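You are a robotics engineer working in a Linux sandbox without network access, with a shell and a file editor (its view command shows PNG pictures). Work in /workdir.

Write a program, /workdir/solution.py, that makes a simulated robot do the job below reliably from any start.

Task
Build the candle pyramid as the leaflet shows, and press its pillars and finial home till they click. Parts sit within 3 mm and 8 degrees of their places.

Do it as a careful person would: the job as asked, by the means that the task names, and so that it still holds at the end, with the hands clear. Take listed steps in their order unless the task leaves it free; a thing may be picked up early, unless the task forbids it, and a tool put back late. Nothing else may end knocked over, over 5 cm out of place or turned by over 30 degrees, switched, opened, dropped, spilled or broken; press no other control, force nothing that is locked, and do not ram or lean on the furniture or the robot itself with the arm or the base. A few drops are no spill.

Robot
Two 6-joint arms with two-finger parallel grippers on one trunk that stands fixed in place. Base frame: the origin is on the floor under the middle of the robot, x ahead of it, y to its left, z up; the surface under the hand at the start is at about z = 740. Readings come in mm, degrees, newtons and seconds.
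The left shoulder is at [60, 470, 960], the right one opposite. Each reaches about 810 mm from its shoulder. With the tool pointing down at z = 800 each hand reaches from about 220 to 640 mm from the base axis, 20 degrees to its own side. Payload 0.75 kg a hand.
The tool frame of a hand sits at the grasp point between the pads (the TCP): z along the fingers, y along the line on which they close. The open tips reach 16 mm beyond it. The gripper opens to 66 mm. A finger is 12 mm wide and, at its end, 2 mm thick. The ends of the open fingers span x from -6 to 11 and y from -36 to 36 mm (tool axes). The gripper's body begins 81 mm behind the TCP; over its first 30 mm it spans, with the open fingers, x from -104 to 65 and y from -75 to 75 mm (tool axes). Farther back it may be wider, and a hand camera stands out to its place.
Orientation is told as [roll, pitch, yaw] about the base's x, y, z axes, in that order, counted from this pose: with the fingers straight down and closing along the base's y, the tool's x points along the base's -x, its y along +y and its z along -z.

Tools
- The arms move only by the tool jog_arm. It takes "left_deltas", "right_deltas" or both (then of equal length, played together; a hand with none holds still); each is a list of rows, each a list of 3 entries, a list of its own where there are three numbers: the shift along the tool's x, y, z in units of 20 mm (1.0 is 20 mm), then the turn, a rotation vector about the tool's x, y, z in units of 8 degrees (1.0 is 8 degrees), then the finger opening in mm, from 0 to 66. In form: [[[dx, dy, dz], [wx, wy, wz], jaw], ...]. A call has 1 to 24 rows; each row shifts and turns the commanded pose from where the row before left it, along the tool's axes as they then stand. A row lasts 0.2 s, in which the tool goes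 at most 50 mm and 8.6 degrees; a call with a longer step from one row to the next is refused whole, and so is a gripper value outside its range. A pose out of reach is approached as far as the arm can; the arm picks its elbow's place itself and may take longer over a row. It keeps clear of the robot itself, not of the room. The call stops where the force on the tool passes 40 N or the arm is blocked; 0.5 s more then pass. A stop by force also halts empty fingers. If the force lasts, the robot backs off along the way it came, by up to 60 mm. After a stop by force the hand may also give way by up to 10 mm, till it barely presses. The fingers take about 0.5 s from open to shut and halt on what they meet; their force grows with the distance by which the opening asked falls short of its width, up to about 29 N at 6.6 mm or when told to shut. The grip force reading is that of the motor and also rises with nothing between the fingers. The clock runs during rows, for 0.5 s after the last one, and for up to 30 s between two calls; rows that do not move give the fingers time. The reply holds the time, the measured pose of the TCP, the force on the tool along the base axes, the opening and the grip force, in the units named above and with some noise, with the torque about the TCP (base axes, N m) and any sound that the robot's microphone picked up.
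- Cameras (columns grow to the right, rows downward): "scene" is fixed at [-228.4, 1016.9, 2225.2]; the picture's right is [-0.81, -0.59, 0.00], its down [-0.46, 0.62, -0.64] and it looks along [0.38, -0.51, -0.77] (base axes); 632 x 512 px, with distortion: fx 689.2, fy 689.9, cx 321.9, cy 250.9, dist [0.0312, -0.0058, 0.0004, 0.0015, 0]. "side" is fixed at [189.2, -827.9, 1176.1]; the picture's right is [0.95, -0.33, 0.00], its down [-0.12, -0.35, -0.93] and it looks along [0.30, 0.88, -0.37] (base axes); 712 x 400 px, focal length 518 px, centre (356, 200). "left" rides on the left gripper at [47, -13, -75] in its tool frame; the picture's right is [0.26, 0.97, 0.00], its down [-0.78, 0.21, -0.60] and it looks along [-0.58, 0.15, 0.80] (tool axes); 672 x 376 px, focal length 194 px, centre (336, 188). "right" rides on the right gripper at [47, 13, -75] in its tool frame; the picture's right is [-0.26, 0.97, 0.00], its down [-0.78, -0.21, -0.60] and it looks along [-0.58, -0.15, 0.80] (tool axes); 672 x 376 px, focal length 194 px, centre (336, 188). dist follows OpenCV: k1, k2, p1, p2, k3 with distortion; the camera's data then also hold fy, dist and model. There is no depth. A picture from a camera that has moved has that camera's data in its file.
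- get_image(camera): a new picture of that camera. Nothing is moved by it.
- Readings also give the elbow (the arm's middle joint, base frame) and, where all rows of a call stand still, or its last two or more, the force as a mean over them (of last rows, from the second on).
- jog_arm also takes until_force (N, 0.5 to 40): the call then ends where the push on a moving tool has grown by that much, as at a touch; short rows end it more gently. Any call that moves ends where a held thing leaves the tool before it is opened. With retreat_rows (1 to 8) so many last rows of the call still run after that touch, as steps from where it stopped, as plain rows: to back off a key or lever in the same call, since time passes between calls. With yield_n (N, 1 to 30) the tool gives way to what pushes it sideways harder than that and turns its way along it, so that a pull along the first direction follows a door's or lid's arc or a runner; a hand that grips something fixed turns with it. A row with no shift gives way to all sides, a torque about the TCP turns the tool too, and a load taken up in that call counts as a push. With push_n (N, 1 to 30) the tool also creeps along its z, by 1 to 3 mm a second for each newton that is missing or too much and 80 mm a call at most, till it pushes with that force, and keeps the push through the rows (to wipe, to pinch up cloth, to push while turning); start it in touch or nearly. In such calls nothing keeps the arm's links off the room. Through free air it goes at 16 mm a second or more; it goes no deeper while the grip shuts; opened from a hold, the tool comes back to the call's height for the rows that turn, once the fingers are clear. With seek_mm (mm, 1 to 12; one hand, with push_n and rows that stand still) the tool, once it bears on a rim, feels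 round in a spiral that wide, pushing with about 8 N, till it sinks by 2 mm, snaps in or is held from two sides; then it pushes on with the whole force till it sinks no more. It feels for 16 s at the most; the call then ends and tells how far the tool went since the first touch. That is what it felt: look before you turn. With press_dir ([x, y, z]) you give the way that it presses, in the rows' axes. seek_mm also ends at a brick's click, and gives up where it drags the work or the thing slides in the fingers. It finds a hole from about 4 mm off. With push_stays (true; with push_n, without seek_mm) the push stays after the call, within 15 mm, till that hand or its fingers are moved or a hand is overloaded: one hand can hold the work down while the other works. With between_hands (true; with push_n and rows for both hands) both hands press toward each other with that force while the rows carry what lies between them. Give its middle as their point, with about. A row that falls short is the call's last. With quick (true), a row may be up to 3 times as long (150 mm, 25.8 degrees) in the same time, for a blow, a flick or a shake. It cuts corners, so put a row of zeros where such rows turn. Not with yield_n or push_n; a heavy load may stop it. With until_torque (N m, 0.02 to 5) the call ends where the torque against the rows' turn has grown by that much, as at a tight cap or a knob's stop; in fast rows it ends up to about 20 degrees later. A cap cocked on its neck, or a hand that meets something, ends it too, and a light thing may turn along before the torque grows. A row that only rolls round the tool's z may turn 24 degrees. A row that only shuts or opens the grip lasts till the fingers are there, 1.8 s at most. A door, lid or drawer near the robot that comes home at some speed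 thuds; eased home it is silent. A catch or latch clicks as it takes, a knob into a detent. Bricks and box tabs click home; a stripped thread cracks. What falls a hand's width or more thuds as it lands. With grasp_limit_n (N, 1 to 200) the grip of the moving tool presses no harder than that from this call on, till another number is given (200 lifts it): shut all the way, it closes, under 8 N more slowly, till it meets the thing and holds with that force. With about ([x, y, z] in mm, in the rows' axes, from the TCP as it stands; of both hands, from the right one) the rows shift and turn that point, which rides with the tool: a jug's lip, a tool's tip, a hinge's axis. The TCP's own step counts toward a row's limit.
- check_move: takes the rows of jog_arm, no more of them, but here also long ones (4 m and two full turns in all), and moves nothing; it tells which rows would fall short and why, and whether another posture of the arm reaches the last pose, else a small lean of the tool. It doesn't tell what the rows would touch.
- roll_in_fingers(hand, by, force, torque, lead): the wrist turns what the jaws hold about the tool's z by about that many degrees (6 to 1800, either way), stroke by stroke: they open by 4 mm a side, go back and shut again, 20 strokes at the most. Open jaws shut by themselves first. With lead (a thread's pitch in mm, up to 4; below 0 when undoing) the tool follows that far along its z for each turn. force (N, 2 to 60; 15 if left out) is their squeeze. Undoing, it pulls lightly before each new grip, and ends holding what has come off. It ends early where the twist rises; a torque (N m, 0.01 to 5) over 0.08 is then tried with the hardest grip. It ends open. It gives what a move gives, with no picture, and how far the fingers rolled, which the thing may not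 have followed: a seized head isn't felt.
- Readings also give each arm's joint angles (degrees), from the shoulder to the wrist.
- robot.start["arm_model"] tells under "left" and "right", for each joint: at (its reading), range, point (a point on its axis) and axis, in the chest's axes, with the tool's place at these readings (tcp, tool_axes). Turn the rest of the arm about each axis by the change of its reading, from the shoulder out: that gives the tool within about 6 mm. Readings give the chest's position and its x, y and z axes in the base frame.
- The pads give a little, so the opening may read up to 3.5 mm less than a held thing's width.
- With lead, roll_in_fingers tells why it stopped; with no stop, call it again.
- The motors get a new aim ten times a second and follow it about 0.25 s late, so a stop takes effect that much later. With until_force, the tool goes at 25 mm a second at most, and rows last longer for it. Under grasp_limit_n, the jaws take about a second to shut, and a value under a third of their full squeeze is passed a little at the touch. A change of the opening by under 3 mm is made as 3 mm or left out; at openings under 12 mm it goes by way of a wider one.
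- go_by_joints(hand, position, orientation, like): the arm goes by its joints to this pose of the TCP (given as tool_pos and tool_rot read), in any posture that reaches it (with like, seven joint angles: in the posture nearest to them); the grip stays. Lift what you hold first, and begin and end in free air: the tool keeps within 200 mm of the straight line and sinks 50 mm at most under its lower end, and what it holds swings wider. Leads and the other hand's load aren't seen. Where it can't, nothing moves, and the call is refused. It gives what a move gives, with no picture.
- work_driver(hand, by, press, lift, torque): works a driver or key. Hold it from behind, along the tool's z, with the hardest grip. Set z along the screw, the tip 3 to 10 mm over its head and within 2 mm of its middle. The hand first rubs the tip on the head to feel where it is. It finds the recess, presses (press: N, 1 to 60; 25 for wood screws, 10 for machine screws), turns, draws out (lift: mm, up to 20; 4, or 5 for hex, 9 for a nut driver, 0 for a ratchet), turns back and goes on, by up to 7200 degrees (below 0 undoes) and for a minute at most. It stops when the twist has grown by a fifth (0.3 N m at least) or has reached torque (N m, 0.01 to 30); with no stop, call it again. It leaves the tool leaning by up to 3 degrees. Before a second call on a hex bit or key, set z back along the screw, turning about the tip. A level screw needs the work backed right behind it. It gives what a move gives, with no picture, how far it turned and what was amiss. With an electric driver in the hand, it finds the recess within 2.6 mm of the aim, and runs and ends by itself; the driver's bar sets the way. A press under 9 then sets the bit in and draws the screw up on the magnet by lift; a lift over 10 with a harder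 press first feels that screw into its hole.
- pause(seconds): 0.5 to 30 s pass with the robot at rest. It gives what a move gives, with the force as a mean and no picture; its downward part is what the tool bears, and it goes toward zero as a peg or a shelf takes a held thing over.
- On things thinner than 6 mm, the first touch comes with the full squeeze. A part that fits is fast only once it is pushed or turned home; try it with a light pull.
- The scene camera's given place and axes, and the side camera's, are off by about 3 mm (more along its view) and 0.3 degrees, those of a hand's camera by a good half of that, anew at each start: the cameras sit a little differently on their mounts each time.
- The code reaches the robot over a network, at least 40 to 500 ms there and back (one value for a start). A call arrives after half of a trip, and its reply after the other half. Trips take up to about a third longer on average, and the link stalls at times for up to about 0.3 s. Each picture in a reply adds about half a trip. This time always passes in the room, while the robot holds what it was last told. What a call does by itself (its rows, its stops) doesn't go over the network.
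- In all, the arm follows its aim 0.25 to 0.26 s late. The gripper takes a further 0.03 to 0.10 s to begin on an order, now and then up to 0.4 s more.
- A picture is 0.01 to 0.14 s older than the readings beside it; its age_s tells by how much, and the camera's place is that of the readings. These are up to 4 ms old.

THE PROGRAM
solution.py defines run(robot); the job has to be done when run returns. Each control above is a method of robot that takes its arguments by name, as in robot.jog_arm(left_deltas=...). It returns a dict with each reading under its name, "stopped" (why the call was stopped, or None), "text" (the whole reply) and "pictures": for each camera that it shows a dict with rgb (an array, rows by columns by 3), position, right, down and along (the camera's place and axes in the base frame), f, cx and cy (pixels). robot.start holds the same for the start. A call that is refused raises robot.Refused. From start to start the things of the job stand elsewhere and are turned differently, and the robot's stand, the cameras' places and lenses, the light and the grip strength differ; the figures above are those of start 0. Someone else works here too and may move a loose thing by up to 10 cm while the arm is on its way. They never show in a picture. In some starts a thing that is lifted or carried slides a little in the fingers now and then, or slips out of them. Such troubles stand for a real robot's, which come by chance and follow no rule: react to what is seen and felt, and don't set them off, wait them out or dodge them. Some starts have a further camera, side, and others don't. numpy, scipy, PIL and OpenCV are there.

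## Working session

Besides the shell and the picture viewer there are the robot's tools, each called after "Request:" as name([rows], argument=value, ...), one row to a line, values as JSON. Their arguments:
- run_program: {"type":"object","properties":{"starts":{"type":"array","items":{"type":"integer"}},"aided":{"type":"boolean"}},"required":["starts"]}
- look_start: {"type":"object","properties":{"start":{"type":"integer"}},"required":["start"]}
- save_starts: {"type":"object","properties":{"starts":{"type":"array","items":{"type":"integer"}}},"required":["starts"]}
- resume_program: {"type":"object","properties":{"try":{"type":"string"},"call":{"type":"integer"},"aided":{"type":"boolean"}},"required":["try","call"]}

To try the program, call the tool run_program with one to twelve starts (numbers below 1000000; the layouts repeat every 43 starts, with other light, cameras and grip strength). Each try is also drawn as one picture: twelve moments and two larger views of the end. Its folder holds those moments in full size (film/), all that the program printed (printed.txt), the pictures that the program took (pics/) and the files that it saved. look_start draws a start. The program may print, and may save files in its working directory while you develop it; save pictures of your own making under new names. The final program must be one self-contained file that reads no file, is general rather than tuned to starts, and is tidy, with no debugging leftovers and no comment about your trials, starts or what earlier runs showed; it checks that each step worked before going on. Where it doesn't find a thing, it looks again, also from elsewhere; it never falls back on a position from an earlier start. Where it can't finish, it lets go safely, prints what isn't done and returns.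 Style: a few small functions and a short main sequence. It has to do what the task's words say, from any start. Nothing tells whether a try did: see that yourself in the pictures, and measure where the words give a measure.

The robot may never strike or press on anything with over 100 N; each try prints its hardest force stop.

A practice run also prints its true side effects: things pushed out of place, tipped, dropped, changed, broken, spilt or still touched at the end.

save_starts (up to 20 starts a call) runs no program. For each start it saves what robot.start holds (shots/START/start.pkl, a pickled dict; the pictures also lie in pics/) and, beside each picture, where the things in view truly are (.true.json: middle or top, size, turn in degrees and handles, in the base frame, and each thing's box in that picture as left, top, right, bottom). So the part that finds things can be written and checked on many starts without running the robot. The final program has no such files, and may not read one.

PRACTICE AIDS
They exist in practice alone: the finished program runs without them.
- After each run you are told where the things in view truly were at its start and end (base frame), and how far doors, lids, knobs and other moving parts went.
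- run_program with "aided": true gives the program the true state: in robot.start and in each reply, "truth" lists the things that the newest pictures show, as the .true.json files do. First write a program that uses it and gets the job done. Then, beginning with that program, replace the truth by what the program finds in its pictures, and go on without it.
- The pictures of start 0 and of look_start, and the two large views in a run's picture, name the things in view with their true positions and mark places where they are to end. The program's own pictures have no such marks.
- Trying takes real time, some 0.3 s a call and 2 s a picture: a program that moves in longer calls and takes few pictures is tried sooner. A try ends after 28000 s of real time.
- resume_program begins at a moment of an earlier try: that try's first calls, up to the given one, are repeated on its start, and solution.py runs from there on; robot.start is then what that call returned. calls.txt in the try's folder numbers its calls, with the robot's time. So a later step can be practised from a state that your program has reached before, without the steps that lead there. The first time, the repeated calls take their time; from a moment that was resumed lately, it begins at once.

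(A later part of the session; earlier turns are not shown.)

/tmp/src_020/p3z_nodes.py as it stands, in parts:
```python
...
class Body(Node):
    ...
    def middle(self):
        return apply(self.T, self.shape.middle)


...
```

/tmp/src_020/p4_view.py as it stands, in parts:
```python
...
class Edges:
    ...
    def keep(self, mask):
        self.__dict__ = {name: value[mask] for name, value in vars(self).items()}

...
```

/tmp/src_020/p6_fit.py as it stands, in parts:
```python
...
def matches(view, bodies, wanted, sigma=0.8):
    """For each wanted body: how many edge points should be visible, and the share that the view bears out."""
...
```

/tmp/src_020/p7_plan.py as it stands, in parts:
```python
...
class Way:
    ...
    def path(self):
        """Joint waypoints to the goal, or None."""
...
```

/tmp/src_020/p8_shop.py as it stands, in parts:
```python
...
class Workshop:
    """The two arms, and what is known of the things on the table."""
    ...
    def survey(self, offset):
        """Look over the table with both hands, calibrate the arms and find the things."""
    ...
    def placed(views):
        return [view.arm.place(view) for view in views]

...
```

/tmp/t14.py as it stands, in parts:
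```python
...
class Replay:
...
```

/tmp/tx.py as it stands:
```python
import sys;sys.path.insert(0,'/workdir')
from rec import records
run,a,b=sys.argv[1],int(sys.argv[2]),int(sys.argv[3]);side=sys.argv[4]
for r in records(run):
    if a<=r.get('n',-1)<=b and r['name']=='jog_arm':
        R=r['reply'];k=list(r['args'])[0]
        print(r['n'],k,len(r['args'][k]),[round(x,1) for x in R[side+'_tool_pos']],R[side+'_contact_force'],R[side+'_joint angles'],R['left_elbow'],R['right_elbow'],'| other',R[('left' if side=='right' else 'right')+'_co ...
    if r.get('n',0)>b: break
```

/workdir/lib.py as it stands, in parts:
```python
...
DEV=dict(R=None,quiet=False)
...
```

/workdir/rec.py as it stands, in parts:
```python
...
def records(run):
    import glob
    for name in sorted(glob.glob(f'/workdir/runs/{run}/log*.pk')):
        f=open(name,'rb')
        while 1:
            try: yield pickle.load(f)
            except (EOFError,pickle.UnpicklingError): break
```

```bash
cd /tmp; cat t14.py; cat /workdir/lib.py; sed -n 135,300p /workdir/src/p6_fit.py
```

```text
from t1 import *
import lib
class Replay:
    def __init__(s,run):
        s.start,S=survey_data(run);s.S=list(S);s.first=True
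    def jog_arm(s,**k):
        h='left' if 'left_deltas' in k else 'right'
        return s.S[0][1] if s.S[0][0]==h else s.start|dict(stopped=None,text='')
    def get_image(s,camera): return dict(pictures={camera:s.S.pop(0)[2]})
def shop_of(s,run=None):
    shop=Workshop(Replay(run or f'009_start{s}'));shop.survey((0,0,0,0,0));return shop
if __name__=='__main__':
  DEV['quiet']=True
  for s in eval(sys.argv[1]):
    t0=time.time();shop=shop_of(s);o=[]
    for b in shop.bodies:
        if b.parent is None and b.kind in LOOSE_KINDS:
            tr=[x for x in truth(s) if x['name'].endswith(b.kind)];e=min([np.linalg.norm(x['centre'][:2]-b.middle[:2]) for x in tr]+[99])
            o.append('%s e%.0f'%(b.kind[:4],e)+(' %s'%b.T[2,:3].round(2) if b.kind=='vane' else ' t%.0f'%angle_between(b.T[:3,2],UP)))
    print(s,'%.1fs'%(time.time()-t0),[b.kind for b in shop.missing],*o)
    for a in shop.arms:a.robot=None
    pickle.dump(shop,open(f'/tmp/shop{s}.pkl','wb'))
import re,copy,collections,contextlib,math,numpy as np,cv2,json,os,itertools,functools,glob
from scipy.spatial.transform import Rotation
from scipy.spatial import cKDTree
cv2.setNumThreads(1)
G=globals()
def src(n): return open(os.environ.get('SRC','/workdir/src')+'/'+n).read()
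def _ex(n): exec(compile(src(n).replace('~','') if n.endswith('txt') else src(n),'/workdir/src/'+n,'exec'),G)
for n in ('p1_geo.py','p2_shapes.py','p3_parts.txt'): _ex(n)
SOLIDS['other finger']=mirrored(SOLIDS['finger'])
SHAPES={k:Shape(v) for k,v in SOLIDS.items()}
PIXEL_OFFSET=0.5
RGB=np.array([(150,172,150),(85,45,25),(205,175,105),(205,195,150),(200,195,188),(160,30,25),(25,80,35),(170,120,30),(45,30,15),(22,22,20)],float)
LIGHTNESS=np.r_[np.log(RGB.mean(1)),5.0]
COLOURS=json.load(open('/workdir/colours.json'))
for n in sorted(os.listdir(os.environ.get('SRC','/workdir/src'))):
    if n>'p3z' and n.endswith('.py'): _ex(n)
COLOUR_FIT=colour_table()
if "lenient_table" in G: LENIENT_FIT=lenient_table()
DEV=dict(R=None,quiet=False)
def log(*a):
    R=DEV['R']
    if R: R.pr(*a)
    elif not DEV['quiet']: print(*a)
def dev_look(shop,arm,view,doubted):
    R=DEV['R']
    if R:
        R.note(what='look',side=arm.side,T=view.T.copy(),gain=arm.gain,bodies=[(b.kind,b.T.copy(),view.scores.get(b),b is arm.held) for b in shop.bodies+arm.fingers],q=arm.q.copy(),tool=arm.tool.T.copy())
        d=[(b.kind,int(view.scores[b][0]),round(float(view.scores[b][1]),2)) for b in doubted if 'finger' not in b.kind]
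        if d: R.pr('   doubted',*d)
np.set_printoptions(precision=2,suppress=True,linewidth=200,legacy='1.25')
import pickle
def dev_follow(arm,error,heading,free):
    R=DEV['R']
    if R:
        R.note(what='go',side=arm.side,error=error,q=arm.q.copy(),aim=arm.aim.copy(),heading=heading,trim=arm.trim.copy(),free=free,held=arm.held and arm.held.kind)
        if free and (arm.astray or abs(error).max()>1.5): R.pr('  astray',error)
def dev_step(shop,name):
    R=DEV['R'];log('STEP',name)
    if R:
        for a in shop.arms:a.robot=None
        pickle.dump(shop,open(f'ck{R.n}.pkl','wb'))
        for a in shop.arms:a.robot=R
        upright = np.array_equal(up, UP)
        yaws = range(-15, 16, 3) if kind in SQUARED else [0] if upright and kind != "yoke" else range(0, 360, step)
        poses += [turn("z", yaw) @ T for yaw in yaws]
    return poses


class Sweep:
    """For a grid of points over the table: how clearly the views show each colour there, unexplained."""

    def __init__(self, views, bodies, area=SEARCH_AREA, levels=9):
        self.xy = np.moveaxis(np.mgrid[area[0]:area[1]:CELL, area[2]:area[3]:CELL], 0, -1)
        self.size = self.xy.shape[:2]
        self.allowed = np.ones(self.size, bool)
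        self.floor = floor_heights(bodies, self.xy.reshape(-1, 2))
        ground = np.c_[self.xy.reshape(-1, 2), self.floor].astype(np.float32)
        self.news, weights = np.zeros((levels, len(ground), BLACK + 1), np.float32), np.full((levels, len(ground)), 0.3)
        for view in views:
            fit, painted = COLOUR_FIT[view.code.ravel()], view.paint(bodies).reshape(-1, 1)
            expected = np.maximum(np.take_along_axis(fit, painted, 1), (painted == WOOD) * fit[:, BLADE:BLADE + 1])
            news, free = fit - expected, (view.paint(view.hand).ravel() == TABLE) & (painted[:, 0] <= WOOD)
            news[:, TABLE] = expected[:, 0]
            for level in range(levels):
                points = apply(inverse(view.T), ground + UP * LEVEL * (level + 0.5))
                uv = view.pixels(points)
                seen = np.flatnonzero(view.inside(uv) & (points[:, 2] > 20))
                pixel = np.round(uv[seen]).astype(int) @ [1, view.size[0]]
                weight = free[pixel] * np.minimum(300 ** 2 / (points[seen] ** 2).sum(1), 1.5)
                self.news[level, seen] += news[pixel] * weight[:, None].astype(np.float32)
                weights[level, seen] += weight
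        self.news /= weights[..., None]

    def erase(self, body):
        """Take the evidence around a body as explained."""
        cells = np.round((apply(body.T, body.shape.skin(CELL)[0])[:, :2] - self.xy[0, 0]) / CELL).astype(int)
        taken = np.zeros(self.size, np.uint8)
        taken[tuple(np.clip(cells, 0, np.array(self.size) - 1).T)] = 1
        self.news[:, cv2.dilate(taken, np.ones((3, 3))).ravel() > 0, TABLE + 1:] = 0

    def locate(self, lost, views, others):
        """A lost thing as the views bear it out, or None. Each round tries the next likeliest spots."""
        kind, shape, tried = lost.kind, lost.shape, []
        for count in (4, 8, 6, 6, 6, 6, 6):
            guesses = [T for T in self.guesses(kind, count) if not any(alike(kind, T, other) for other in tried)]
            tried += guesses
            body, score = best_fit(kind, guesses + [lost.T] * (count == 4), views, others)
            if score > 0.3 and kind in TWINS:
                body, score = better_twin(body, score, views, others)
            if score > (0.3 if kind in SUPPORTS else GOOD_FIT):
                self.erase(body)
                return body
            for T in tried if count > 4 else ():
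                self.allowed &= np.linalg.norm(self.xy - apply(T, shape.middle)[:2], axis=-1) > 12 + shape.radius / 4
        return None

    def table_outline(self):
        """The convex outline of the area in which the views show the table and the known bodies."""
        known = cv2.blur(self.news[0, :, TABLE].reshape(self.size), (5, 5)) > 0.55
        _, labels, stats, _ = cv2.connectedComponentsWithStats(known.astype(np.uint8))
        return cv2.convexHull(self.xy[labels == 1 + stats[1:, cv2.CC_STAT_AREA].argmax()].astype(np.float32))[:, 0]

    def guesses(self, kind, count):
        """The best few resting poses of a thing, with its middle over an allowed cell."""
        shape = SHAPES[kind]
        points, colours = shape.skin(shape.radius / 9)
        used, colours = np.unique(colours, return_inverse=True)
        news = self.news[..., used].reshape(len(self.news), *self.size, -1)
        width = int(min(np.median(np.ptp(shape.vertices, axis=0)), 60) / CELL) | 1
        around = np.array([cv2.blur(np.maximum(level, 0), (2 * width + 1,) * 2) for level in news])
        news = news - 0.6 * around.reshape(news.shape)
        news[:, [0, -1]] = news[:, :, [0, -1]] = 0
        news = news.reshape(len(news), -1, len(used))
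        window = (int(shape.radius / CELL) | 1,) * 2
        main = cv2.blur(news[..., np.bincount(colours).argmax()].max(0).reshape(self.size), window) * self.allowed
        cells = np.argsort((0.6 * cv2.dilate(main, np.ones(window)) - main - 10 * self.allowed).ravel())[:1500]
        found = []
        for T in resting_poses(kind):
            at = apply(T, points)
            pick = np.flatnonzero(at[:, 2] < LEVEL * len(news))
            pick = pick[::len(pick) // 90 + 1]
            spots = np.stack(np.divmod(cells, self.size[1]), -1)[:, None] + np.round(at[pick, :2] / CELL).astype(int)
            index = np.clip(spots, 0, np.array(self.size) - 1) @ [self.size[1], 1]
            score = news[(at[pick, 2] / LEVEL).astype(int), index, colours[pick]].mean(1)
            found += [(score[k], cells[k], T) for k in np.argsort(-score)[:count * 4]]
        best = []
        for _, cell, T in sorted(found, key=lambda guess: -guess[0])[:300]:
            T = shift(*self.xy.reshape(-1, 2)[cell], self.floor[cell]) @ T
            if len(best) < count and not any(alike(kind, T, other) for other in best):
                best.append(T)
        return best


def depth_inside(outline, xy):
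    """How far points lie inside a convex outline."""
    inward = unit(np.roll(outline, -1, 0) - outline)[:, ::-1] * [-1, 1]
    return (xy @ inward.T - (inward * outline).sum(1)).min(-1)


def alike(kind, A, B):
    """Whether two poses of a thing are so close that a fit would bring them together."""
    shape = SHAPES[kind]
    apart = np.linalg.norm(apply(A, shape.middle) - apply(B, shape.middle))
    axes = (0, 2) if kind == "vane" else (2,)
    return apart < 8 + shape.radius / 4 and all(angle_between(A[:3, k], B[:3, k]) < 28 for k in axes)


def best_views(views, point, count):
    """The views that show a point best."""
    def worth(view):
        around = view.project(point + 12 * np.vstack([np.eye(3), -np.eye(3)]))
        free = view.inside(around, 4) & (view.cast(around, view.hand)[1] < 0)
        return free.mean() / np.linalg.norm(point - view.T[:3, 3]) * (apply(inverse(view.T), point)[2] > 0)
    ranked = sorted(((worth(view), k) for k, view in enumerate(views)), reverse=True)
    return [views[k] for value, k in ranked[:count] if value > 0.3 * ranked[0][0]]


def colour_share(body, views, others, rival=None):
    """The share of a body's visible surface (outside a rival) that has its colour, which no other body accounts for."""
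    points = apply(body.T, body.shape.skin(body.shape.radius / (25 if rival else 10))[0])
    if rival:
        points = points[rival.shape.gaps(apply(inverse(rival.T), points)) > 2.5]
    total, count = 0.0, 5
    for view in views:
        uv = view.project(points)
        uv = uv[view.inside(uv)]
        _, owner, colour, _ = view.cast(uv, [body] + others + view.hand)
        uv, colour = uv[owner == 0], colour[owner == 0]
        total += (view.agreement(uv, colour) - 0.7 * view.agreement(uv, view.cast(uv, others)[2])).sum()
        count += len(uv)
    return total / count


def best_yaw(body, views):
    """The turn about its own axis at which a body's cups, sockets or slots show best."""
    points, colours = body.shape.skin(2.5)
    detail = colours != np.bincount(colours).argmax()

    def shown(yaw):
        at = apply(body.T @ turn("z", yaw), points[detail])
        return sum(view.agreement(view.project(at), colours[detail]).sum() for view in views)
    return max(range(-PERIODS[body.kind] // 2, PERIODS[body.kind] // 2, 3), key=shown)


def best_fit(kind, guesses, views, others):
    """Fit each guessed pose to the views; returns the best body and its score."""
    best = (None, -1.0)
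    for T in guesses:
        body = Body(kind, T)
        chosen = best_views(views, body.middle, 4)
        score = fit_alone(body, chosen, others)
        if kind in PERIODS:
            body.local = body.local @ turn("z", best_yaw(body, chosen))
            score = fit_alone(body, chosen, others)
        score = math.sqrt(score * max(colour_share(body, chosen, others), 0))
        if kind not in SQUARED and apply(body.T, body.shape.vertices)[:, 2].min() < TABLE_Z - 8:
            score = 0.0
        best = max(best, (body, score), key=lambda fit: fit[1])
    return best


def better_twin(body, score, views, others, margin=0.0):
    """A fitted body and its score, or the same the other way round where the views favour that."""
    twin, twin_score = best_fit(body.kind, [body.T @ TWINS[body.kind]], views, others)
    chosen = best_views(views, body.middle, 4)
    gain = twin_score - score + colour_share(twin, chosen, others, body) - colour_share(body, chosen, others, twin)
    log("  twin", body.kind, round(score, 2), round(twin_score, 2), round(gain, 2))  #dev
    return (twin, twin_score) if gain > margin else (body, score)
```

```bash
cd /tmp; export OMP_NUM_THREADS=1 OPENBLAS_NUM_THREADS=1; cat t1.py | head -30; cat > t71.py <<'EOF'
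from t14 import *
DEV['quiet']=True
runs=eval(sys.argv[1])
for run in runs:
    shop=Workshop(Replay(run));keep={}
    _s=shop.search
    def search(views,*a,**k): keep['v']=views;return _s(views,*a,**k)
    shop.search=search
    t0=time.time();shop.survey((0,0,0,0,0));base=shop.one('base');views=shop.placed(keep['v'])
    out=[]
    for v in views:
        c,sh=matches(v,[b for b in shop.bodies]+v.hand,[base])[base];out.append('%d:%.2f'%(c,sh))
    print(run,'%.0fs'%(time.time()-t0),base.middle[:2].round(),*out[:6],'|',*out[6:],flush=True)
EOF
ls /workdir/runs | grep "^020\|^019" | tr '\n' ' ' > rl.txt; (python3 t71.py "'$(cat rl.txt)'.split()[:12]" > o1.txt &  python3 t71.py "'$(cat rl.txt)'.split()[12:]" > o2.txt; wait); cat o1.txt o2.txt
```

```text
import sys; sys.path.insert(0,'/workdir')
from vt import *
from rec import records
import time
np.set_printoptions(precision=2,suppress=True,linewidth=200)
def survey_data(run):
    out=[];last=None
    for r in records(run):
        if r['name']=='start': st=r['reply']
        if r['name']=='jog_arm': last=r['reply']
        if r['name']=='get_image':
            (h,p),=r['reply']['pictures'].items();out.append((h,last,p))
    return st,out[:12]
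class Fake:
    def get_image(s,camera): return dict(pictures={camera:s.pic})
if __name__=='__main__':
  for s in (1,4,5,7,11,18,21,22,35,37):
    st,S=survey_data(f'009_start{s}');R=Fake();R.start=st;B=Belief();arms={h:Arm(R,h,B) for h in SHOULDERS};V=[];t0=time.time()
    for h in arms: arms[h].gain=table_gain([p for k,_,p in S if k==h])
    for h,r,p in S:
        a=arms[h];a.read(r);v=View(p,a.gain);v.hand=[Body(f.kind,f.T) for f in a.fingers];V.append(v)
    sw=Sweep(V,[],levels=4);t1=time.time();tb={b.kind:b for b in truth_bodies(s)};o=[]
    for k in ('right board','left board','base','leaflet'):
        g=sw.guesses(k,2);o.append('%s %.2f/%.2f %s'%(k[0],g[0][0],g[-1][0],step_between(tb[k].T if k in tb else np.eye(4),g[0][1])[[0,1,5]].round()))
    print(s,arms['left'].gain,arms['right'].gain,*o,'%.1f %.1f'%(t1-t0,time.time()-t1))
019_start389 14s [542.  74.] 209:0.68 394:0.69 266:0.75 114:0.69 202:0.48 192:0.49 | 429:0.74 466:0.76 658:0.72 450:0.73 245:0.68 236:0.67
019_start396 15s [555.  51.] 157:0.67 291:0.68 324:0.75 194:0.63 202:0.50 205:0.45 | 509:0.65 446:0.68 586:0.63 440:0.66 233:0.57 240:0.57
019_start398 15s [535.  47.] 192:0.76 356:0.74 390:0.72 279:0.70 188:0.58 210:0.62 | 362:0.75 468:0.75 649:0.74 466:0.74 230:0.68 240:0.67
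019_start401 11s [539.  41.] 179:0.61 335:0.63 393:0.69 258:0.59 198:0.43 184:0.42 | 387:0.69 457:0.70 627:0.62 460:0.69 228:0.60 236:0.58
019_start405 11s [553. -48.] 365:0.74 454:0.76 645:0.71 379:0.66 226:0.66 223:0.63 | 168:0.69 338:0.69 396:0.74 265:0.75 208:0.60 212:0.57
019_start409 15s [603. -14.] 481:0.72 404:0.74 451:0.71 428:0.59 207:0.62 196:0.56 | 341:0.70 403:0.73 439:0.76 269:0.76 216:0.64 194:0.62
019_start410 11s [523. 123.] 68:0.71 287:0.72 119:0.81 107:0.75 172:0.59 168:0.57 | 537:0.72 479:0.73 590:0.62 487:0.73 266:0.71 277:0.66
019_start414 10s [544. -33.] 411:0.71 460:0.72 611:0.59 424:0.55 228:0.56 224:0.58 | 274:0.61 392:0.63 454:0.67 286:0.73 205:0.51 201:0.49
019_start417 11s [578.  59.] 247:0.73 375:0.75 416:0.77 295:0.64 185:0.60 181:0.56 | 432:0.73 425:0.75 591:0.70 461:0.72 233:0.68 224:0.63
019_start422 18s [502. 100.] 59:0.74 243:0.69 221:0.74 102:0.75 180:0.48 170:0.49 | 503:0.76 499:0.75 635:0.66 484:0.74 256:0.73 271:0.71
019_start424 14s [581.   3.] 343:0.73 419:0.75 538:0.75 401:0.64 208:0.64 190:0.59 | 337:0.70 421:0.73 550:0.73 335:0.76 218:0.65 209:0.60
019_start428 12s [510. -50.] 379:0.73 454:0.75 628:0.70 373:0.66 232:0.68 234:0.60 | 170:0.74 330:0.74 380:0.77 201:0.79 204:0.69 205:0.62
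020_start430 16s [577.  40.] 167:0.68 341:0.71 419:0.75 238:0.57 173:0.54 178:0.49 | 447:0.71 429:0.73 548:0.69 435:0.71 222:0.64 230:0.62
020_start431 11s [597. -20.] 381:0.08 414:0.09 546:0.08 393:0.10 217:0.21 210:0.27 | 304:0.73 404:0.71 458:0.74 252:0.75 211:0.63 193:0.56
020_start432 16s [542.  73.] 184:0.70 368:0.69 270:0.76 99:0.72 194:0.50 187:0.55 | 413:0.74 467:0.74 645:0.71 455:0.73 246:0.69 237:0.65
020_start433 14s [498.  33.] 184:0.76 321:0.72 493:0.72 319:0.65 200:0.63 117:0.62 | 293:0.67 373:0.68 611:0.64 359:0.70 228:0.59 231:0.56
020_start434 16s [488. 122.] 59:0.74 144:0.76 127:0.82 0:0.00 176:0.56 167:0.62 | 507:0.64 522:0.69 597:0.49 534:0.66 273:0.63 271:0.58
020_start435 13s [554.  44.] 165:0.65 323:0.66 407:0.69 229:0.58 197:0.46 182:0.45 | 437:0.74 445:0.73 629:0.70 450:0.72 230:0.69 236:0.69
020_start436 13s [558. -54.] 463:0.72 440:0.72 615:0.63 470:0.58 227:0.57 225:0.55 | 187:0.74 368:0.74 383:0.77 214:0.78 205:0.67 199:0.63
020_start437 13s [482. 100.] 0:0.00 186:0.73 229:0.71 129:0.70 185:0.57 151:0.61 | 494:0.72 525:0.75 640:0.61 500:0.72 257:0.71 276:0.71
020_start438 10s [488. -28.] 307:0.73 398:0.74 582:0.71 357:0.63 234:0.58 237:0.56 | 198:0.77 347:0.77 460:0.75 346:0.74 214:0.69 239:0.68
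020_start439 15s [554.  49.] 175:0.63 290:0.67 328:0.74 186:0.61 195:0.44 202:0.45 | 508:0.66 451:0.68 607:0.64 450:0.65 232:0.57 243:0.56
020_start440 13s [561.  63.] 188:0.51 334:0.43 333:0.58 96:0.75 195:0.37 161:0.34 | 515:0.52 446:0.53 613:0.49 476:0.53 240:0.55 233:0.52
020_start441 12s [535.  47.] 194:0.73 360:0.70 383:0.72 281:0.70 183:0.53 212:0.52 | 367:0.70 465:0.72 646:0.66 464:0.71 227:0.65 235:0.60
```

```bash
cd /workdir; cat > /tmp/lf <<'EOF'
#!/bin/bash
# lf run start from to include-pattern
W=${W:-170} /tmp/lg $1 $2 $3 $4 zzzz | grep "$5"
EOF
W=200 /tmp/lf 020 433 534 600 "turns\|rotor" | cut -c1-150; echo; W=200 /tmp/lg 020 436 495 662 "zzzz" | grep -v " at \| close " | cut -c1-150 | head -90
```

```text
534 turns 6.8 {}
534 turns 9.0 {30: 3.7, -30: 3.5, 60: 3.5, -60: 3.4}
534 rotor -60.0 1.8361632106665082
545 turns 9.0 {60: 9.8, 90: 10.4, -150: 11.3, 180: 11.9}
545 rotor 60.0 2.0385101636756153
555 turns 6.9 {}
555 turns 9.0 {30: 3.6, -30: 3.5, 60: 5.9, -60: 3.4}
555 rotor -60.0 2.2985845573262327
565 turns 9.0 {60: 9.8, 90: 10.4, -150: 11.3, 180: 12.0}
565 rotor 60.0 2.9850202090576974
577 turns 7.0 {}
577 turns 9.0 {30: 4.1, -30: 3.1, 60: 5.9, -60: 5.8}
577 rotor -30.0 2.3097696360187747
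588 turns 9.0 {30: 9.3, 60: 9.9, 180: 11.9}
588 rotor 30.0 3.123742098331917
599 turns 7.2 {}

504 left (128, 0.56) True
504 SITS vane [-0.27 0.04 0.54 1.8]
504 STEP vane 3
504 PASS 250 inf None
504 PLAN vane left 4.83 [9.5 0.8 13.8] [0. 0.63 -0.78] [-19. 19. 130. 23. 31. -5.]
506 near vane (278, 0.71) [-0.66 3.75 -35.96 1.68 2.44 -1.27]
506 twin vane 0.79 0.64 -1.71
508 near vane (301, 0.63) [-3.34 2.39 -16.26 -0.04 0.97 -0.26]
512 width 0.0 29
512 TROUBLE vane 3 the grip missed
514 STEP vane 3
514 PASS 250 inf None
514 PLAN vane left 6.64 [9.5 0.8 13.8] [0. 0.71 -0.71] [-32. 23. 139. 121. 31. 24.]
516 doubted ('vane', 85, 0.08)
516 near vane (200, 0.68) [24.39 -0.93 -23.34 -0.75 0.11 -0.5]
518 doubted ('vane', 84, 0.05)
518 near vane (201, 0.67) [8.23 2.59 -11.28 -0.07 0.65 -0.27]
522 width 27.7 29
523 >> None heard: thud
524 doubted ('vane', 59, 0.01)
524 moved? vane 190.0 0.33 -> 0.44 YES [0.23 0.15 0.48 -0.62 -1.77 0.09]
524 held (190, 0.43) [2.67 0.16 2.27 1.32 1.65 -1.92] 27.7 None
524 carry 0 [-62. 27. 85. 33. 32. 129.]
526 held (187, 0.46) [-0.12 0.22 0.42 -0.79 -0.3 -0.3] 27.7 (91, 0.67)
528 held (190, 0.49) [-0.05 0.04 0.18 -0.07 -0.02 -0.] 27.7 (81, 0.72)
530 held (188, 0.50) [-0.08 0.04 0.09 -0.08 -0.19 -0.02] 27.7 (97, 0.69)
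531 BLOCKED vane (0, 0) -1.3
532 held (188, 0.49) [-0.05 0.13 0.08 -0.16 -0.09 -0.07] 27.7 (96, 0.72)
532 FELT vane [1.47 0.89 -1.29] [-0.54 -1.2 -1.5] [-0.62 -1.57 -0.13] [0.04 0.3 -0.95]
534 held (188, 0.46) [-0.04 -0.09 0.01 0.13 0.08 0.14] 27.7 (80, 0.73)
536 held (187, 0.44) [-0.03 -0.01 0.02 0.03 -0.01 0.03] 27.7 (86, 0.70)
541 BLOCKED vane (0, 0) 0.1
542 held (187, 0.47) [-0.13 -0.01 0.21 0.06 -0.02 0.01] 27.7 (94, 0.69)
542 FELT vane [2.13 0.31 0.1] [1.11 -2. -0.12] [1.11 -2.02 -0.03] [0.06 0.3 -0.95]
544 held (188, 0.46) [0.1 -0.05 -0.15 0.19 -0.07 0.04] 27.7 (95, 0.69)
544 across 3.9 (105, array([393., -135., 1015.]))
546 ACROSS vane (135, 0.54) [-0.2 0.45 0.35] [0.96 -0.22 0.56]
548 held (184, 0.47) [-0.2 0.05 -0.09 -0.11 -0.22 0.14] 27.7 (92, 0.69)
555 left (210, 0.67) True
555 SITS vane [-0.02 0.12 0.1 1.96]
555 STEP vane 4
555 PASS 250 inf None
555 PLAN vane left 5.14 [9.5 0.8 13.8] [0. 0.63 -0.78] [-20. 20. 128. 22. 35. -4.]
559 doubted ('vane', 268, 0.01)
559 near vane (268, 0.00) [-0.18 9.52 -34.14 0.16 0.32 0.31]
559 twin vane 0.0 0.0 0.0
559 moved? vane 242.0 0.01 -> 0.01 [1.51 -1.14 -1.71 -3.59 -0.72 4.12]
559 TROUBLE vane 4 it isn't where it was
561 doubted ('vane', 100, 0.01)
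563 doubted ('vane', 115, 0.01)
565 doubted ('vane', 103, 0.01)
565 twin vane 0.33 0.31 0.13
565 found vane None None
565 STEP vane 4
615 found vane None None
635 astray [0.17 1.71 -2.19 -0.02 1.59 0.3]
661 found vane None None
661 GIVING UP vane 4
```

```bash
cd /workdir; export OMP_NUM_THREADS=1 OPENBLAS_NUM_THREADS=1; W=200 /tmp/lg 020 436 504 524 "zzzz" | cut -c1-150; python3 /tmp/tx.py 020_start436 506 524 left | cut -c1-170; python3 /tmp/sh.py 020 "[(436,506),(436,508),(436,516),(436,518),(436,524),(436,559)]" "(1.0,(0,376,0,672),2)"
```

```text
504 left (128, 0.56) True
504 SITS vane [-0.27 0.04 0.54 1.8]
504 STEP vane 3
504 PASS 250 inf None
504 PLAN vane left 4.83 [9.5 0.8 13.8] [0. 0.63 -0.78] [-19. 19. 130. 23. 31. -5.]
506 near vane (278, 0.71) [-0.66 3.75 -35.96 1.68 2.44 -1.27]
506 twin vane 0.79 0.64 -1.71
508 near vane (301, 0.63) [-3.34 2.39 -16.26 -0.04 0.97 -0.26]
509 close [3.31 -3.34 1.52 0.68 0.47 -0.11]
510 close [2.24 -2.55 1.14 0.56 0.14 0.03]
511 close [2.01 -2.55 1.15 0.37 0.17 -0.07]
512 width 0.0 29
512 TROUBLE vane 3 the grip missed
514 STEP vane 3
514 PASS 250 inf None
514 PLAN vane left 6.64 [9.5 0.8 13.8] [0. 0.71 -0.71] [-32. 23. 139. 121. 31. 24.]
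516 doubted ('vane', 85, 0.08)
516 near vane (200, 0.68) [24.39 -0.93 -23.34 -0.75 0.11 -0.5]
518 doubted ('vane', 84, 0.05)
518 near vane (201, 0.67) [8.23 2.59 -11.28 -0.07 0.65 -0.27]
519 close [-2.48 -1.34 0.32 0.07 -0.69 0.42]
520 close [-2.45 -1.24 -0.05 0.1 -0.69 -0.22]
521 close [-1.52 -0.56 0.15 -0. -0.39 -0.01]
522 width 27.7 29
523 >> None heard: thud
524 doubted ('vane', 59, 0.01)
524 moved? vane 190.0 0.33 -> 0.44 YES [0.23 0.15 0.48 -0.62 -1.77 0.09]
524 held (190, 0.43) [2.67 0.16 2.27 1.32 1.65 -1.92] 27.7 None
524 carry 0 [-62. 27. 85. 33. 32. 129.]
507 left_deltas 3 [376.0, 399.5, 788.6] [-2.3, 1.4, 2.3] [20.4, 17.5, 0.0, 127.2, -21.4, 37.2, 3.3] [198.1, 419.0, 1227.8] [-24.9, -454.0, 1253.1] | other [1.1, -0.4, -0.
509 left_deltas 4 [377.3, 401.8, 774.4] [-0.4, -0.4, 12.1] [20.0, 20.0, 0.0, 127.2, -23.0, 34.9, 4.2] [208.9, 416.0, 1221.2] [-24.9, -454.0, 1253.1] | other [1.0, 0.7, 0.
510 left_deltas 2 [376.0, 401.9, 773.9] [1.7, -0.8, 7.3] [20.0, 20.2, 0.0, 127.2, -22.7, 35.1, 4.2] [210.0, 415.0, 1221.0] [-24.9, -454.0, 1253.1] | other [1.2, -0.2, -0.
511 left_deltas 3 [375.8, 402.0, 773.9] [4.1, -2.1, 2.9] [19.9, 20.1, 0.0, 127.2, -22.4, 35.1, 3.7] [209.8, 415.9, 1220.9] [-24.9, -454.0, 1253.1] | other [0.1, 0.6, 0.0]
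512 left_deltas 2 [373.3, 402.7, 772.9] [1.8, -0.5, 0.1] [19.8, 20.1, 0.0, 127.5, -22.1, 35.1, 3.6] [209.8, 415.9, 1220.9] [-24.9, -454.0, 1253.1] | other [0.2, 0.0, 0.0]
513 left_deltas 2 [373.8, 404.3, 773.3] [2.5, -0.4, -0.4] [19.7, 20.0, 0.0, 127.6, -22.4, 35.1, 3.6] [209.0, 417.1, 1221.1] [-24.9, -454.0, 1253.1] | other [0.5, -0.1, -0
514 left_deltas 3 [371.2, 396.4, 807.3] [-0.3, -0.1, -2.4] [21.1, 14.4, 0.0, 126.8, -19.3, 41.4, 1.4] [182.9, 421.9, 1236.0] [-24.9, -454.0, 1253.1] | other [-0.2, 0.1, 0
515 left_deltas 20 [401.2, 352.1, 807.6] [0.7, -0.2, 1.0] [34.8, 16.3, 0.0, 142.6, -112.3, 32.0, -30.0] [175.9, 389.0, 1231.0] [-24.9, -454.0, 1253.1] | other [0.6, -0.2,
517 left_deltas 3 [417.6, 348.2, 795.5] [-2.0, 0.6, 2.2] [33.2, 20.4, 0.0, 139.7, -117.4, 32.0, -26.0] [194.0, 381.8, 1220.1] [-24.9, -454.0, 1253.1] | other [0.5, 0.2, 0
519 left_deltas 3 [427.1, 349.4, 785.8] [-4.9, 1.6, 6.7] [31.8, 23.2, 0.0, 138.1, -121.0, 32.1, -23.3] [207.0, 379.0, 1211.9] [-24.9, -454.0, 1253.1] | other [0.7, -0.3, 
520 left_deltas 2 [427.3, 349.5, 785.5] [-0.7, -2.9, 2.8] [31.7, 23.2, 0.0, 138.1, -121.2, 32.1, -23.8] [207.0, 379.0, 1211.9] [-24.9, -454.0, 1253.1] | other [0.1, 0.1, 
521 left_deltas 3 [426.4, 350.1, 785.0] [0.3, -2.6, 0.1] [31.7, 23.1, 0.0, 138.1, -121.0, 31.8, -23.9] [207.0, 379.0, 1213.0] [-24.9, -454.0, 1253.1] | other [-0.1, 0.0, 
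522 left_deltas 2 [426.1, 350.5, 785.2] [1.3, -1.2, 1.2] [31.7, 23.0, 0.0, 138.1, -120.6, 31.8, -24.1] [207.1, 379.9, 1213.1] [-24.9, -454.0, 1253.1] | other [0.6, -0.3, 
523 left_deltas 4 [425.7, 351.7, 817.0] [1.2, -1.9, -3.4] [31.6, 16.0, 0.0, 138.5, -109.3, 28.8, -37.2] [179.1, 396.8, 1232.1] [-24.9, -454.0, 1253.1] | other [1.1, -0.1,
```

View /workdir/v/a.png

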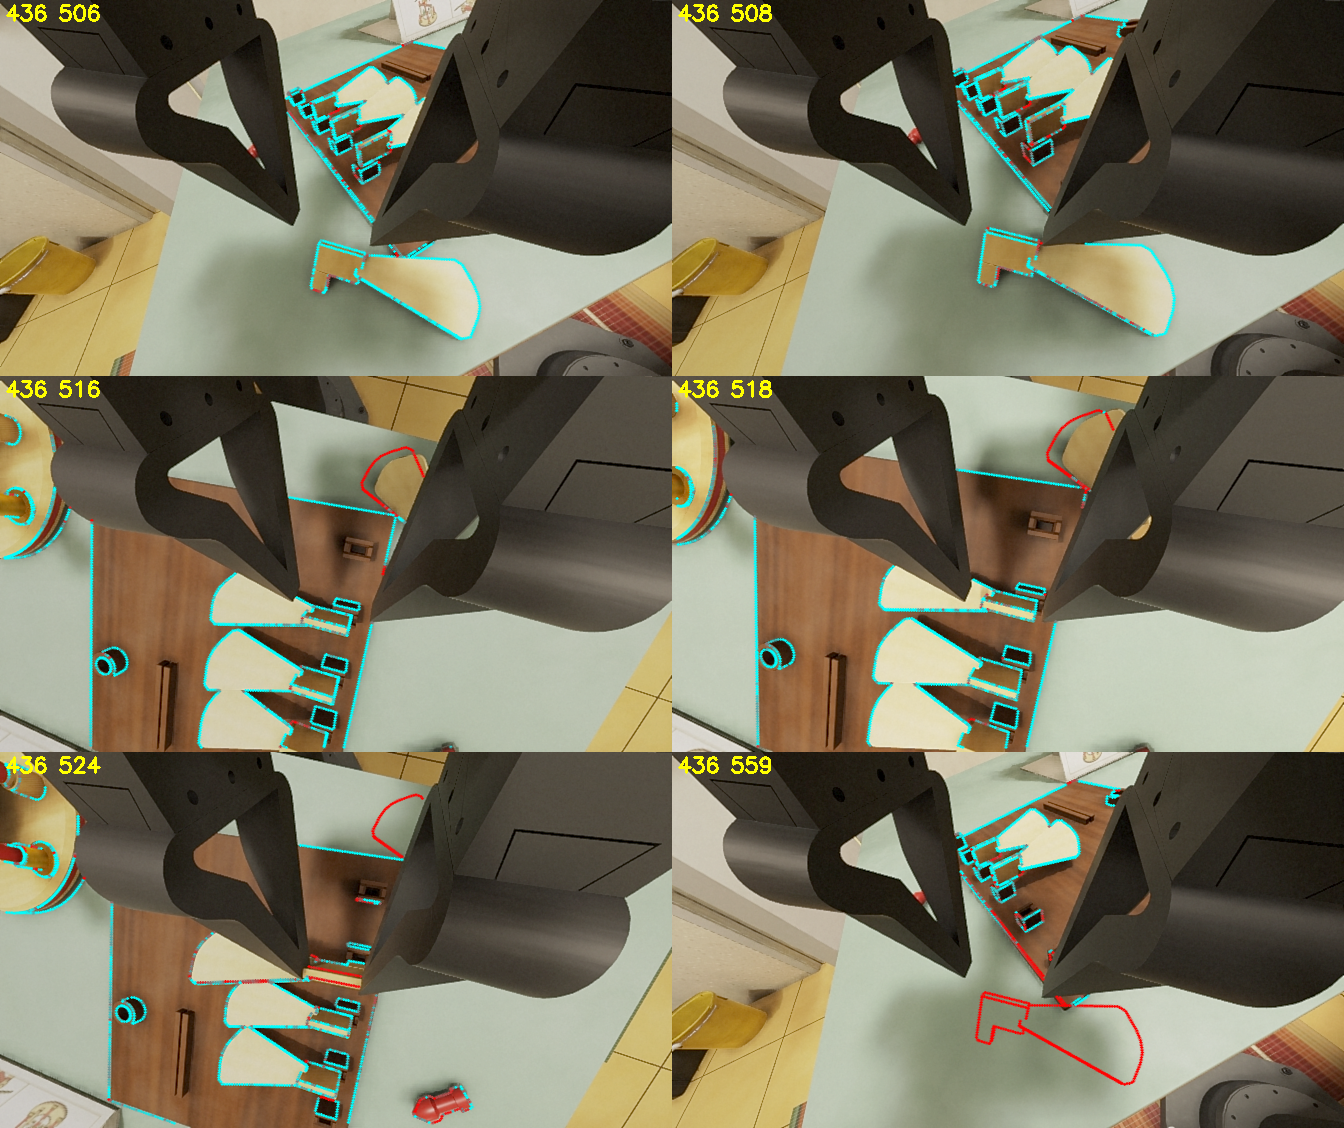

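```bash
cd /workdir; cat > /tmp/gs.py <<'EOF'
import glob,re,collections,sys
S=collections.defaultdict(list)
for f in sorted(glob.glob('/workdir/runs/0[12]*/out.txt')):
    run=f.split('/')[-2]
    if run<sys.argv[1]: continue
    L=[re.sub(r'^\[(\d+) \d+ \d+\]\s*',r'\1 ',l.strip()) for l in open(f)]
    ctx='stand';cur=None;near=False
    for l in L:
        w=l.split()
        if len(w)<2: continue
        if w[1]=='STEP':
            if cur: S[cur[0]].append((cur[1],run[:3]+':'+run.split('start')[1]+':'+cur[2]))
            cur=None;ctx='stand';near=False
        if w[1]=='meeting':
            if cur: S[cur[0]].append((cur[1],run[:3]+':'+run.split('start')[1]+':'+cur[2]))
            cur=None;ctx='over'
        if w[1]=='twin' and w[2]=='vane' and near: ctx='lying'
        if w[1]=='near': near=w[2]=='vane'
        if w[1]=='width' and near and len(w)==4: cur=[(ctx,w[3]),'ok',w[0]]
        if w[1]=='BLOCKED' and cur and cur[1]=='ok': cur[1]='ok(blocked)'
        if w[1]=='TROUBLE' and cur: cur[1]=' '.join(w[4:9])
for k in sorted(S):
    c=collections.defaultdict(list)
    for o,r in S[k]: c[o].append(r)
    print(k,len(S[k]))
    for o,r in sorted(c.items(),key=lambda x:-len(x[1])): print('    ',len(r),o,*(r if not o.startswith('ok') else []))
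EOF
python3 /tmp/gs.py 016 | cut -c1-200
```

```text
('lying', '1.6') 32
     32 ok
('lying', '10') 14
     14 ok
('lying', '18.3') 29
     19 ok
     10 it didn't stay where it 016:15:75 016:15:94 016:15:113 016:15:132 016:24:76 016:24:95 016:24:114 016:39:58 016:5:59 016:5:121
('lying', '19') 20
     14 ok
     6 the hands can't meet 018:12:190 018:35:259 019:422:533 020:430:522 020:437:533 020:440:535
('lying', '29') 11
     7 ok
     2 the grip missed 018:12:133 020:436:512
     2 ok(blocked)
('lying', '34') 1
     1 the grip missed 018:9:257
('lying', '5') 14
     8 ok
     4 ok(blocked)
     1 it doesn't go in 016:9:58
     1 the hub isn't where it 019:410:700
('over', '1.6') 22
     19 ok
     3 it slipped out of the 018:305:423 018:330:362 018:330:402
('over', '10') 10
     10 ok
('over', '5') 51
     28 ok
     8 ok(blocked)
     4 it doesn't go in 017:11:59 017:22:73 017:259:315 017:6:149
     4 it has shifted in the 017:12:56 018:3:205 018:3:258 018:9:60
     4 its place has moved 017:4:72 017:6:56 018:35:287 020:433:630
     1 the grip missed 018:18:103
     1 no free way 018:318:450
     1 it didn't stay where it 019:405:704
('stand', '29') 4
     2 ok
     1 the hub isn't where it 020:431:469
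     1 ok(blocked)
('stand', '5') 164
     124 ok
     19 ok(blocked)
     7 it has shifted in the 018:14:125 018:14:163 018:309:309 018:321:326 018:321:361 018:9:187 019:410:536
     4 the grip missed 018:309:462 018:321:318 018:321:392 018:330:211
     4 it didn't stay where it 018:318:287 019:405:648 019:405:670 019:409:733
     2 it doesn't sit right 018:321:270 018:9:162
     1 its stand came along 017:272:233
     1 its place has moved 017:272:246
     1 it doesn't go in 017:278:245
     1 something is in the way 019:424:465
```

```bash
cd /workdir; export OMP_NUM_THREADS=1 OPENBLAS_NUM_THREADS=1; cat /tmp/sh.py | head -40; cat > /tmp/raw.py <<'EOF'
import sys; sys.path.insert(0,'/workdir')
import cv2,numpy as np
from rec import records
run=sys.argv[1];calls=eval(sys.argv[2]);k,(y0,y1,x0,x1),cols=eval(sys.argv[3])
ims=[]
for r in records(run):
    if r['name']=='get_image' and r['n'] in calls:
        (h,p),=r['reply']['pictures'].items();im=cv2.resize(np.ascontiguousarray(p['rgb'][y0:y1,x0:x1,::-1]),None,fx=k,fy=k,interpolation=cv2.INTER_CUBIC)
        cv2.putText(im,'%s %d'%(h,r['n']),(5,20),0,.7,(0,255,255),2);ims.append(im)
while len(ims)%cols: ims.append(0*ims[0])
cv2.imwrite('/workdir/v/a.png',np.vstack([np.hstack(ims[i:i+cols]) for i in range(0,len(ims),cols)]))
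EOF
python3 /tmp/raw.py 020_start436 "[516,518,524]" "(2,(0,230,280,500),3)"
```

```text
import sys;sys.path.insert(0,'/workdir')
from vt import *
from rec import records
import pickle,time,lib
def each_look(run,want=None):
    pic=None
    for r in records(run):
        if r['name']=='get_image': pic=list(r['reply']['pictures'].values())[0]
        if r['name']=='note' and r['what']=='look' and (want is None or r['n'] in want):
            v=View(pic,r['gain']);v.T=r['T'];v.note=r;v.bodies=[Body(k,T) for k,T,_,_ in r['bodies']];v.sc=[s for _,_,s,_ in r['bodies']];v.n=r['n']
            yield v
        if want and r.get('n',0)>max(want): return
def looks(run,want=None): return {v.n:v for v in each_look(run,want)}
def draw(v,k=2,box=None,gamma=.7,label=''):
    want=[i for i,s in enumerate(v.sc) if s is not None and 'finger' not in v.bodies[i].kind];E=Edges(v,v.bodies,want)
    tr=soft_match(*E.evidence(v),np.zeros(len(E.uv)),.8)[1]
    im=overlay(v,E,k,box,np.clip(tr*1.5,0,1),gamma);cv2.putText(im,label,(5,20),0,.7,(0,255,255),2);return im
def show(items,k=1.6,box=(40,376,100,572),n=2,name='a'):
    got={run:looks(run,{c for r,c in items if r==run}) for run in {r for r,_ in items}}
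    cv2.imwrite(f'/workdir/v/{name}.png',grid([draw(got[run][c],k,box,label=f'{run.split("start")[1]} {c}') for run,c in items if c in got[run]],n))
if __name__=='__main__':
    run=sys.argv[1];show([(f'{run}_start{s}',c) for s,c in eval(sys.argv[2])],*eval(sys.argv[3]) if len(sys.argv)>3 else ())
```

View /workdir/v/a.png

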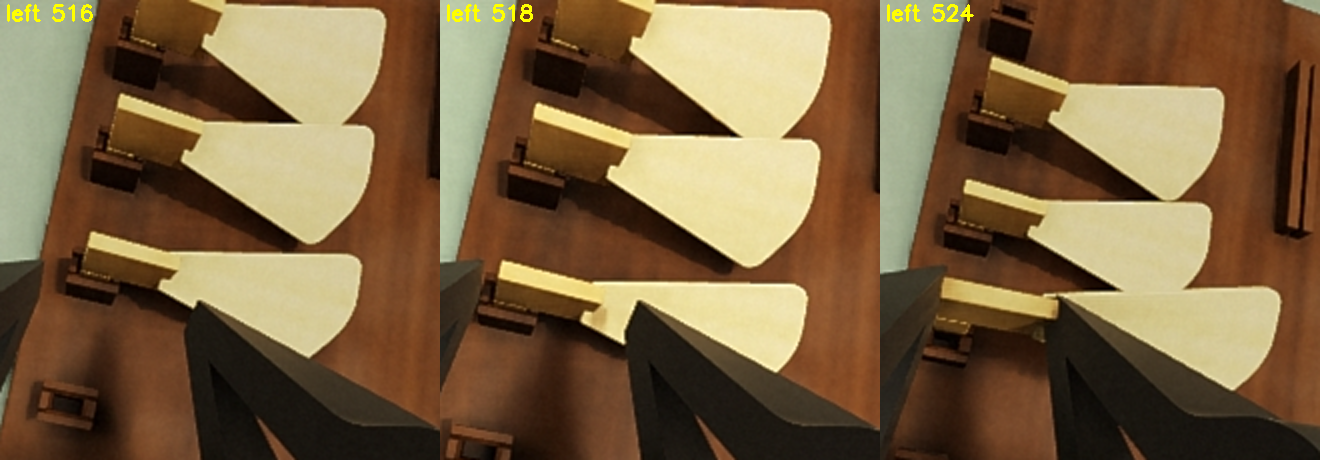

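```bash
cd /workdir; export OMP_NUM_THREADS=1 OPENBLAS_NUM_THREADS=1; python3 /tmp/raw.py 020_start436 "[516,518,524]" "(2,(176,376,150,370),3)"
```

```text
(no output)
```

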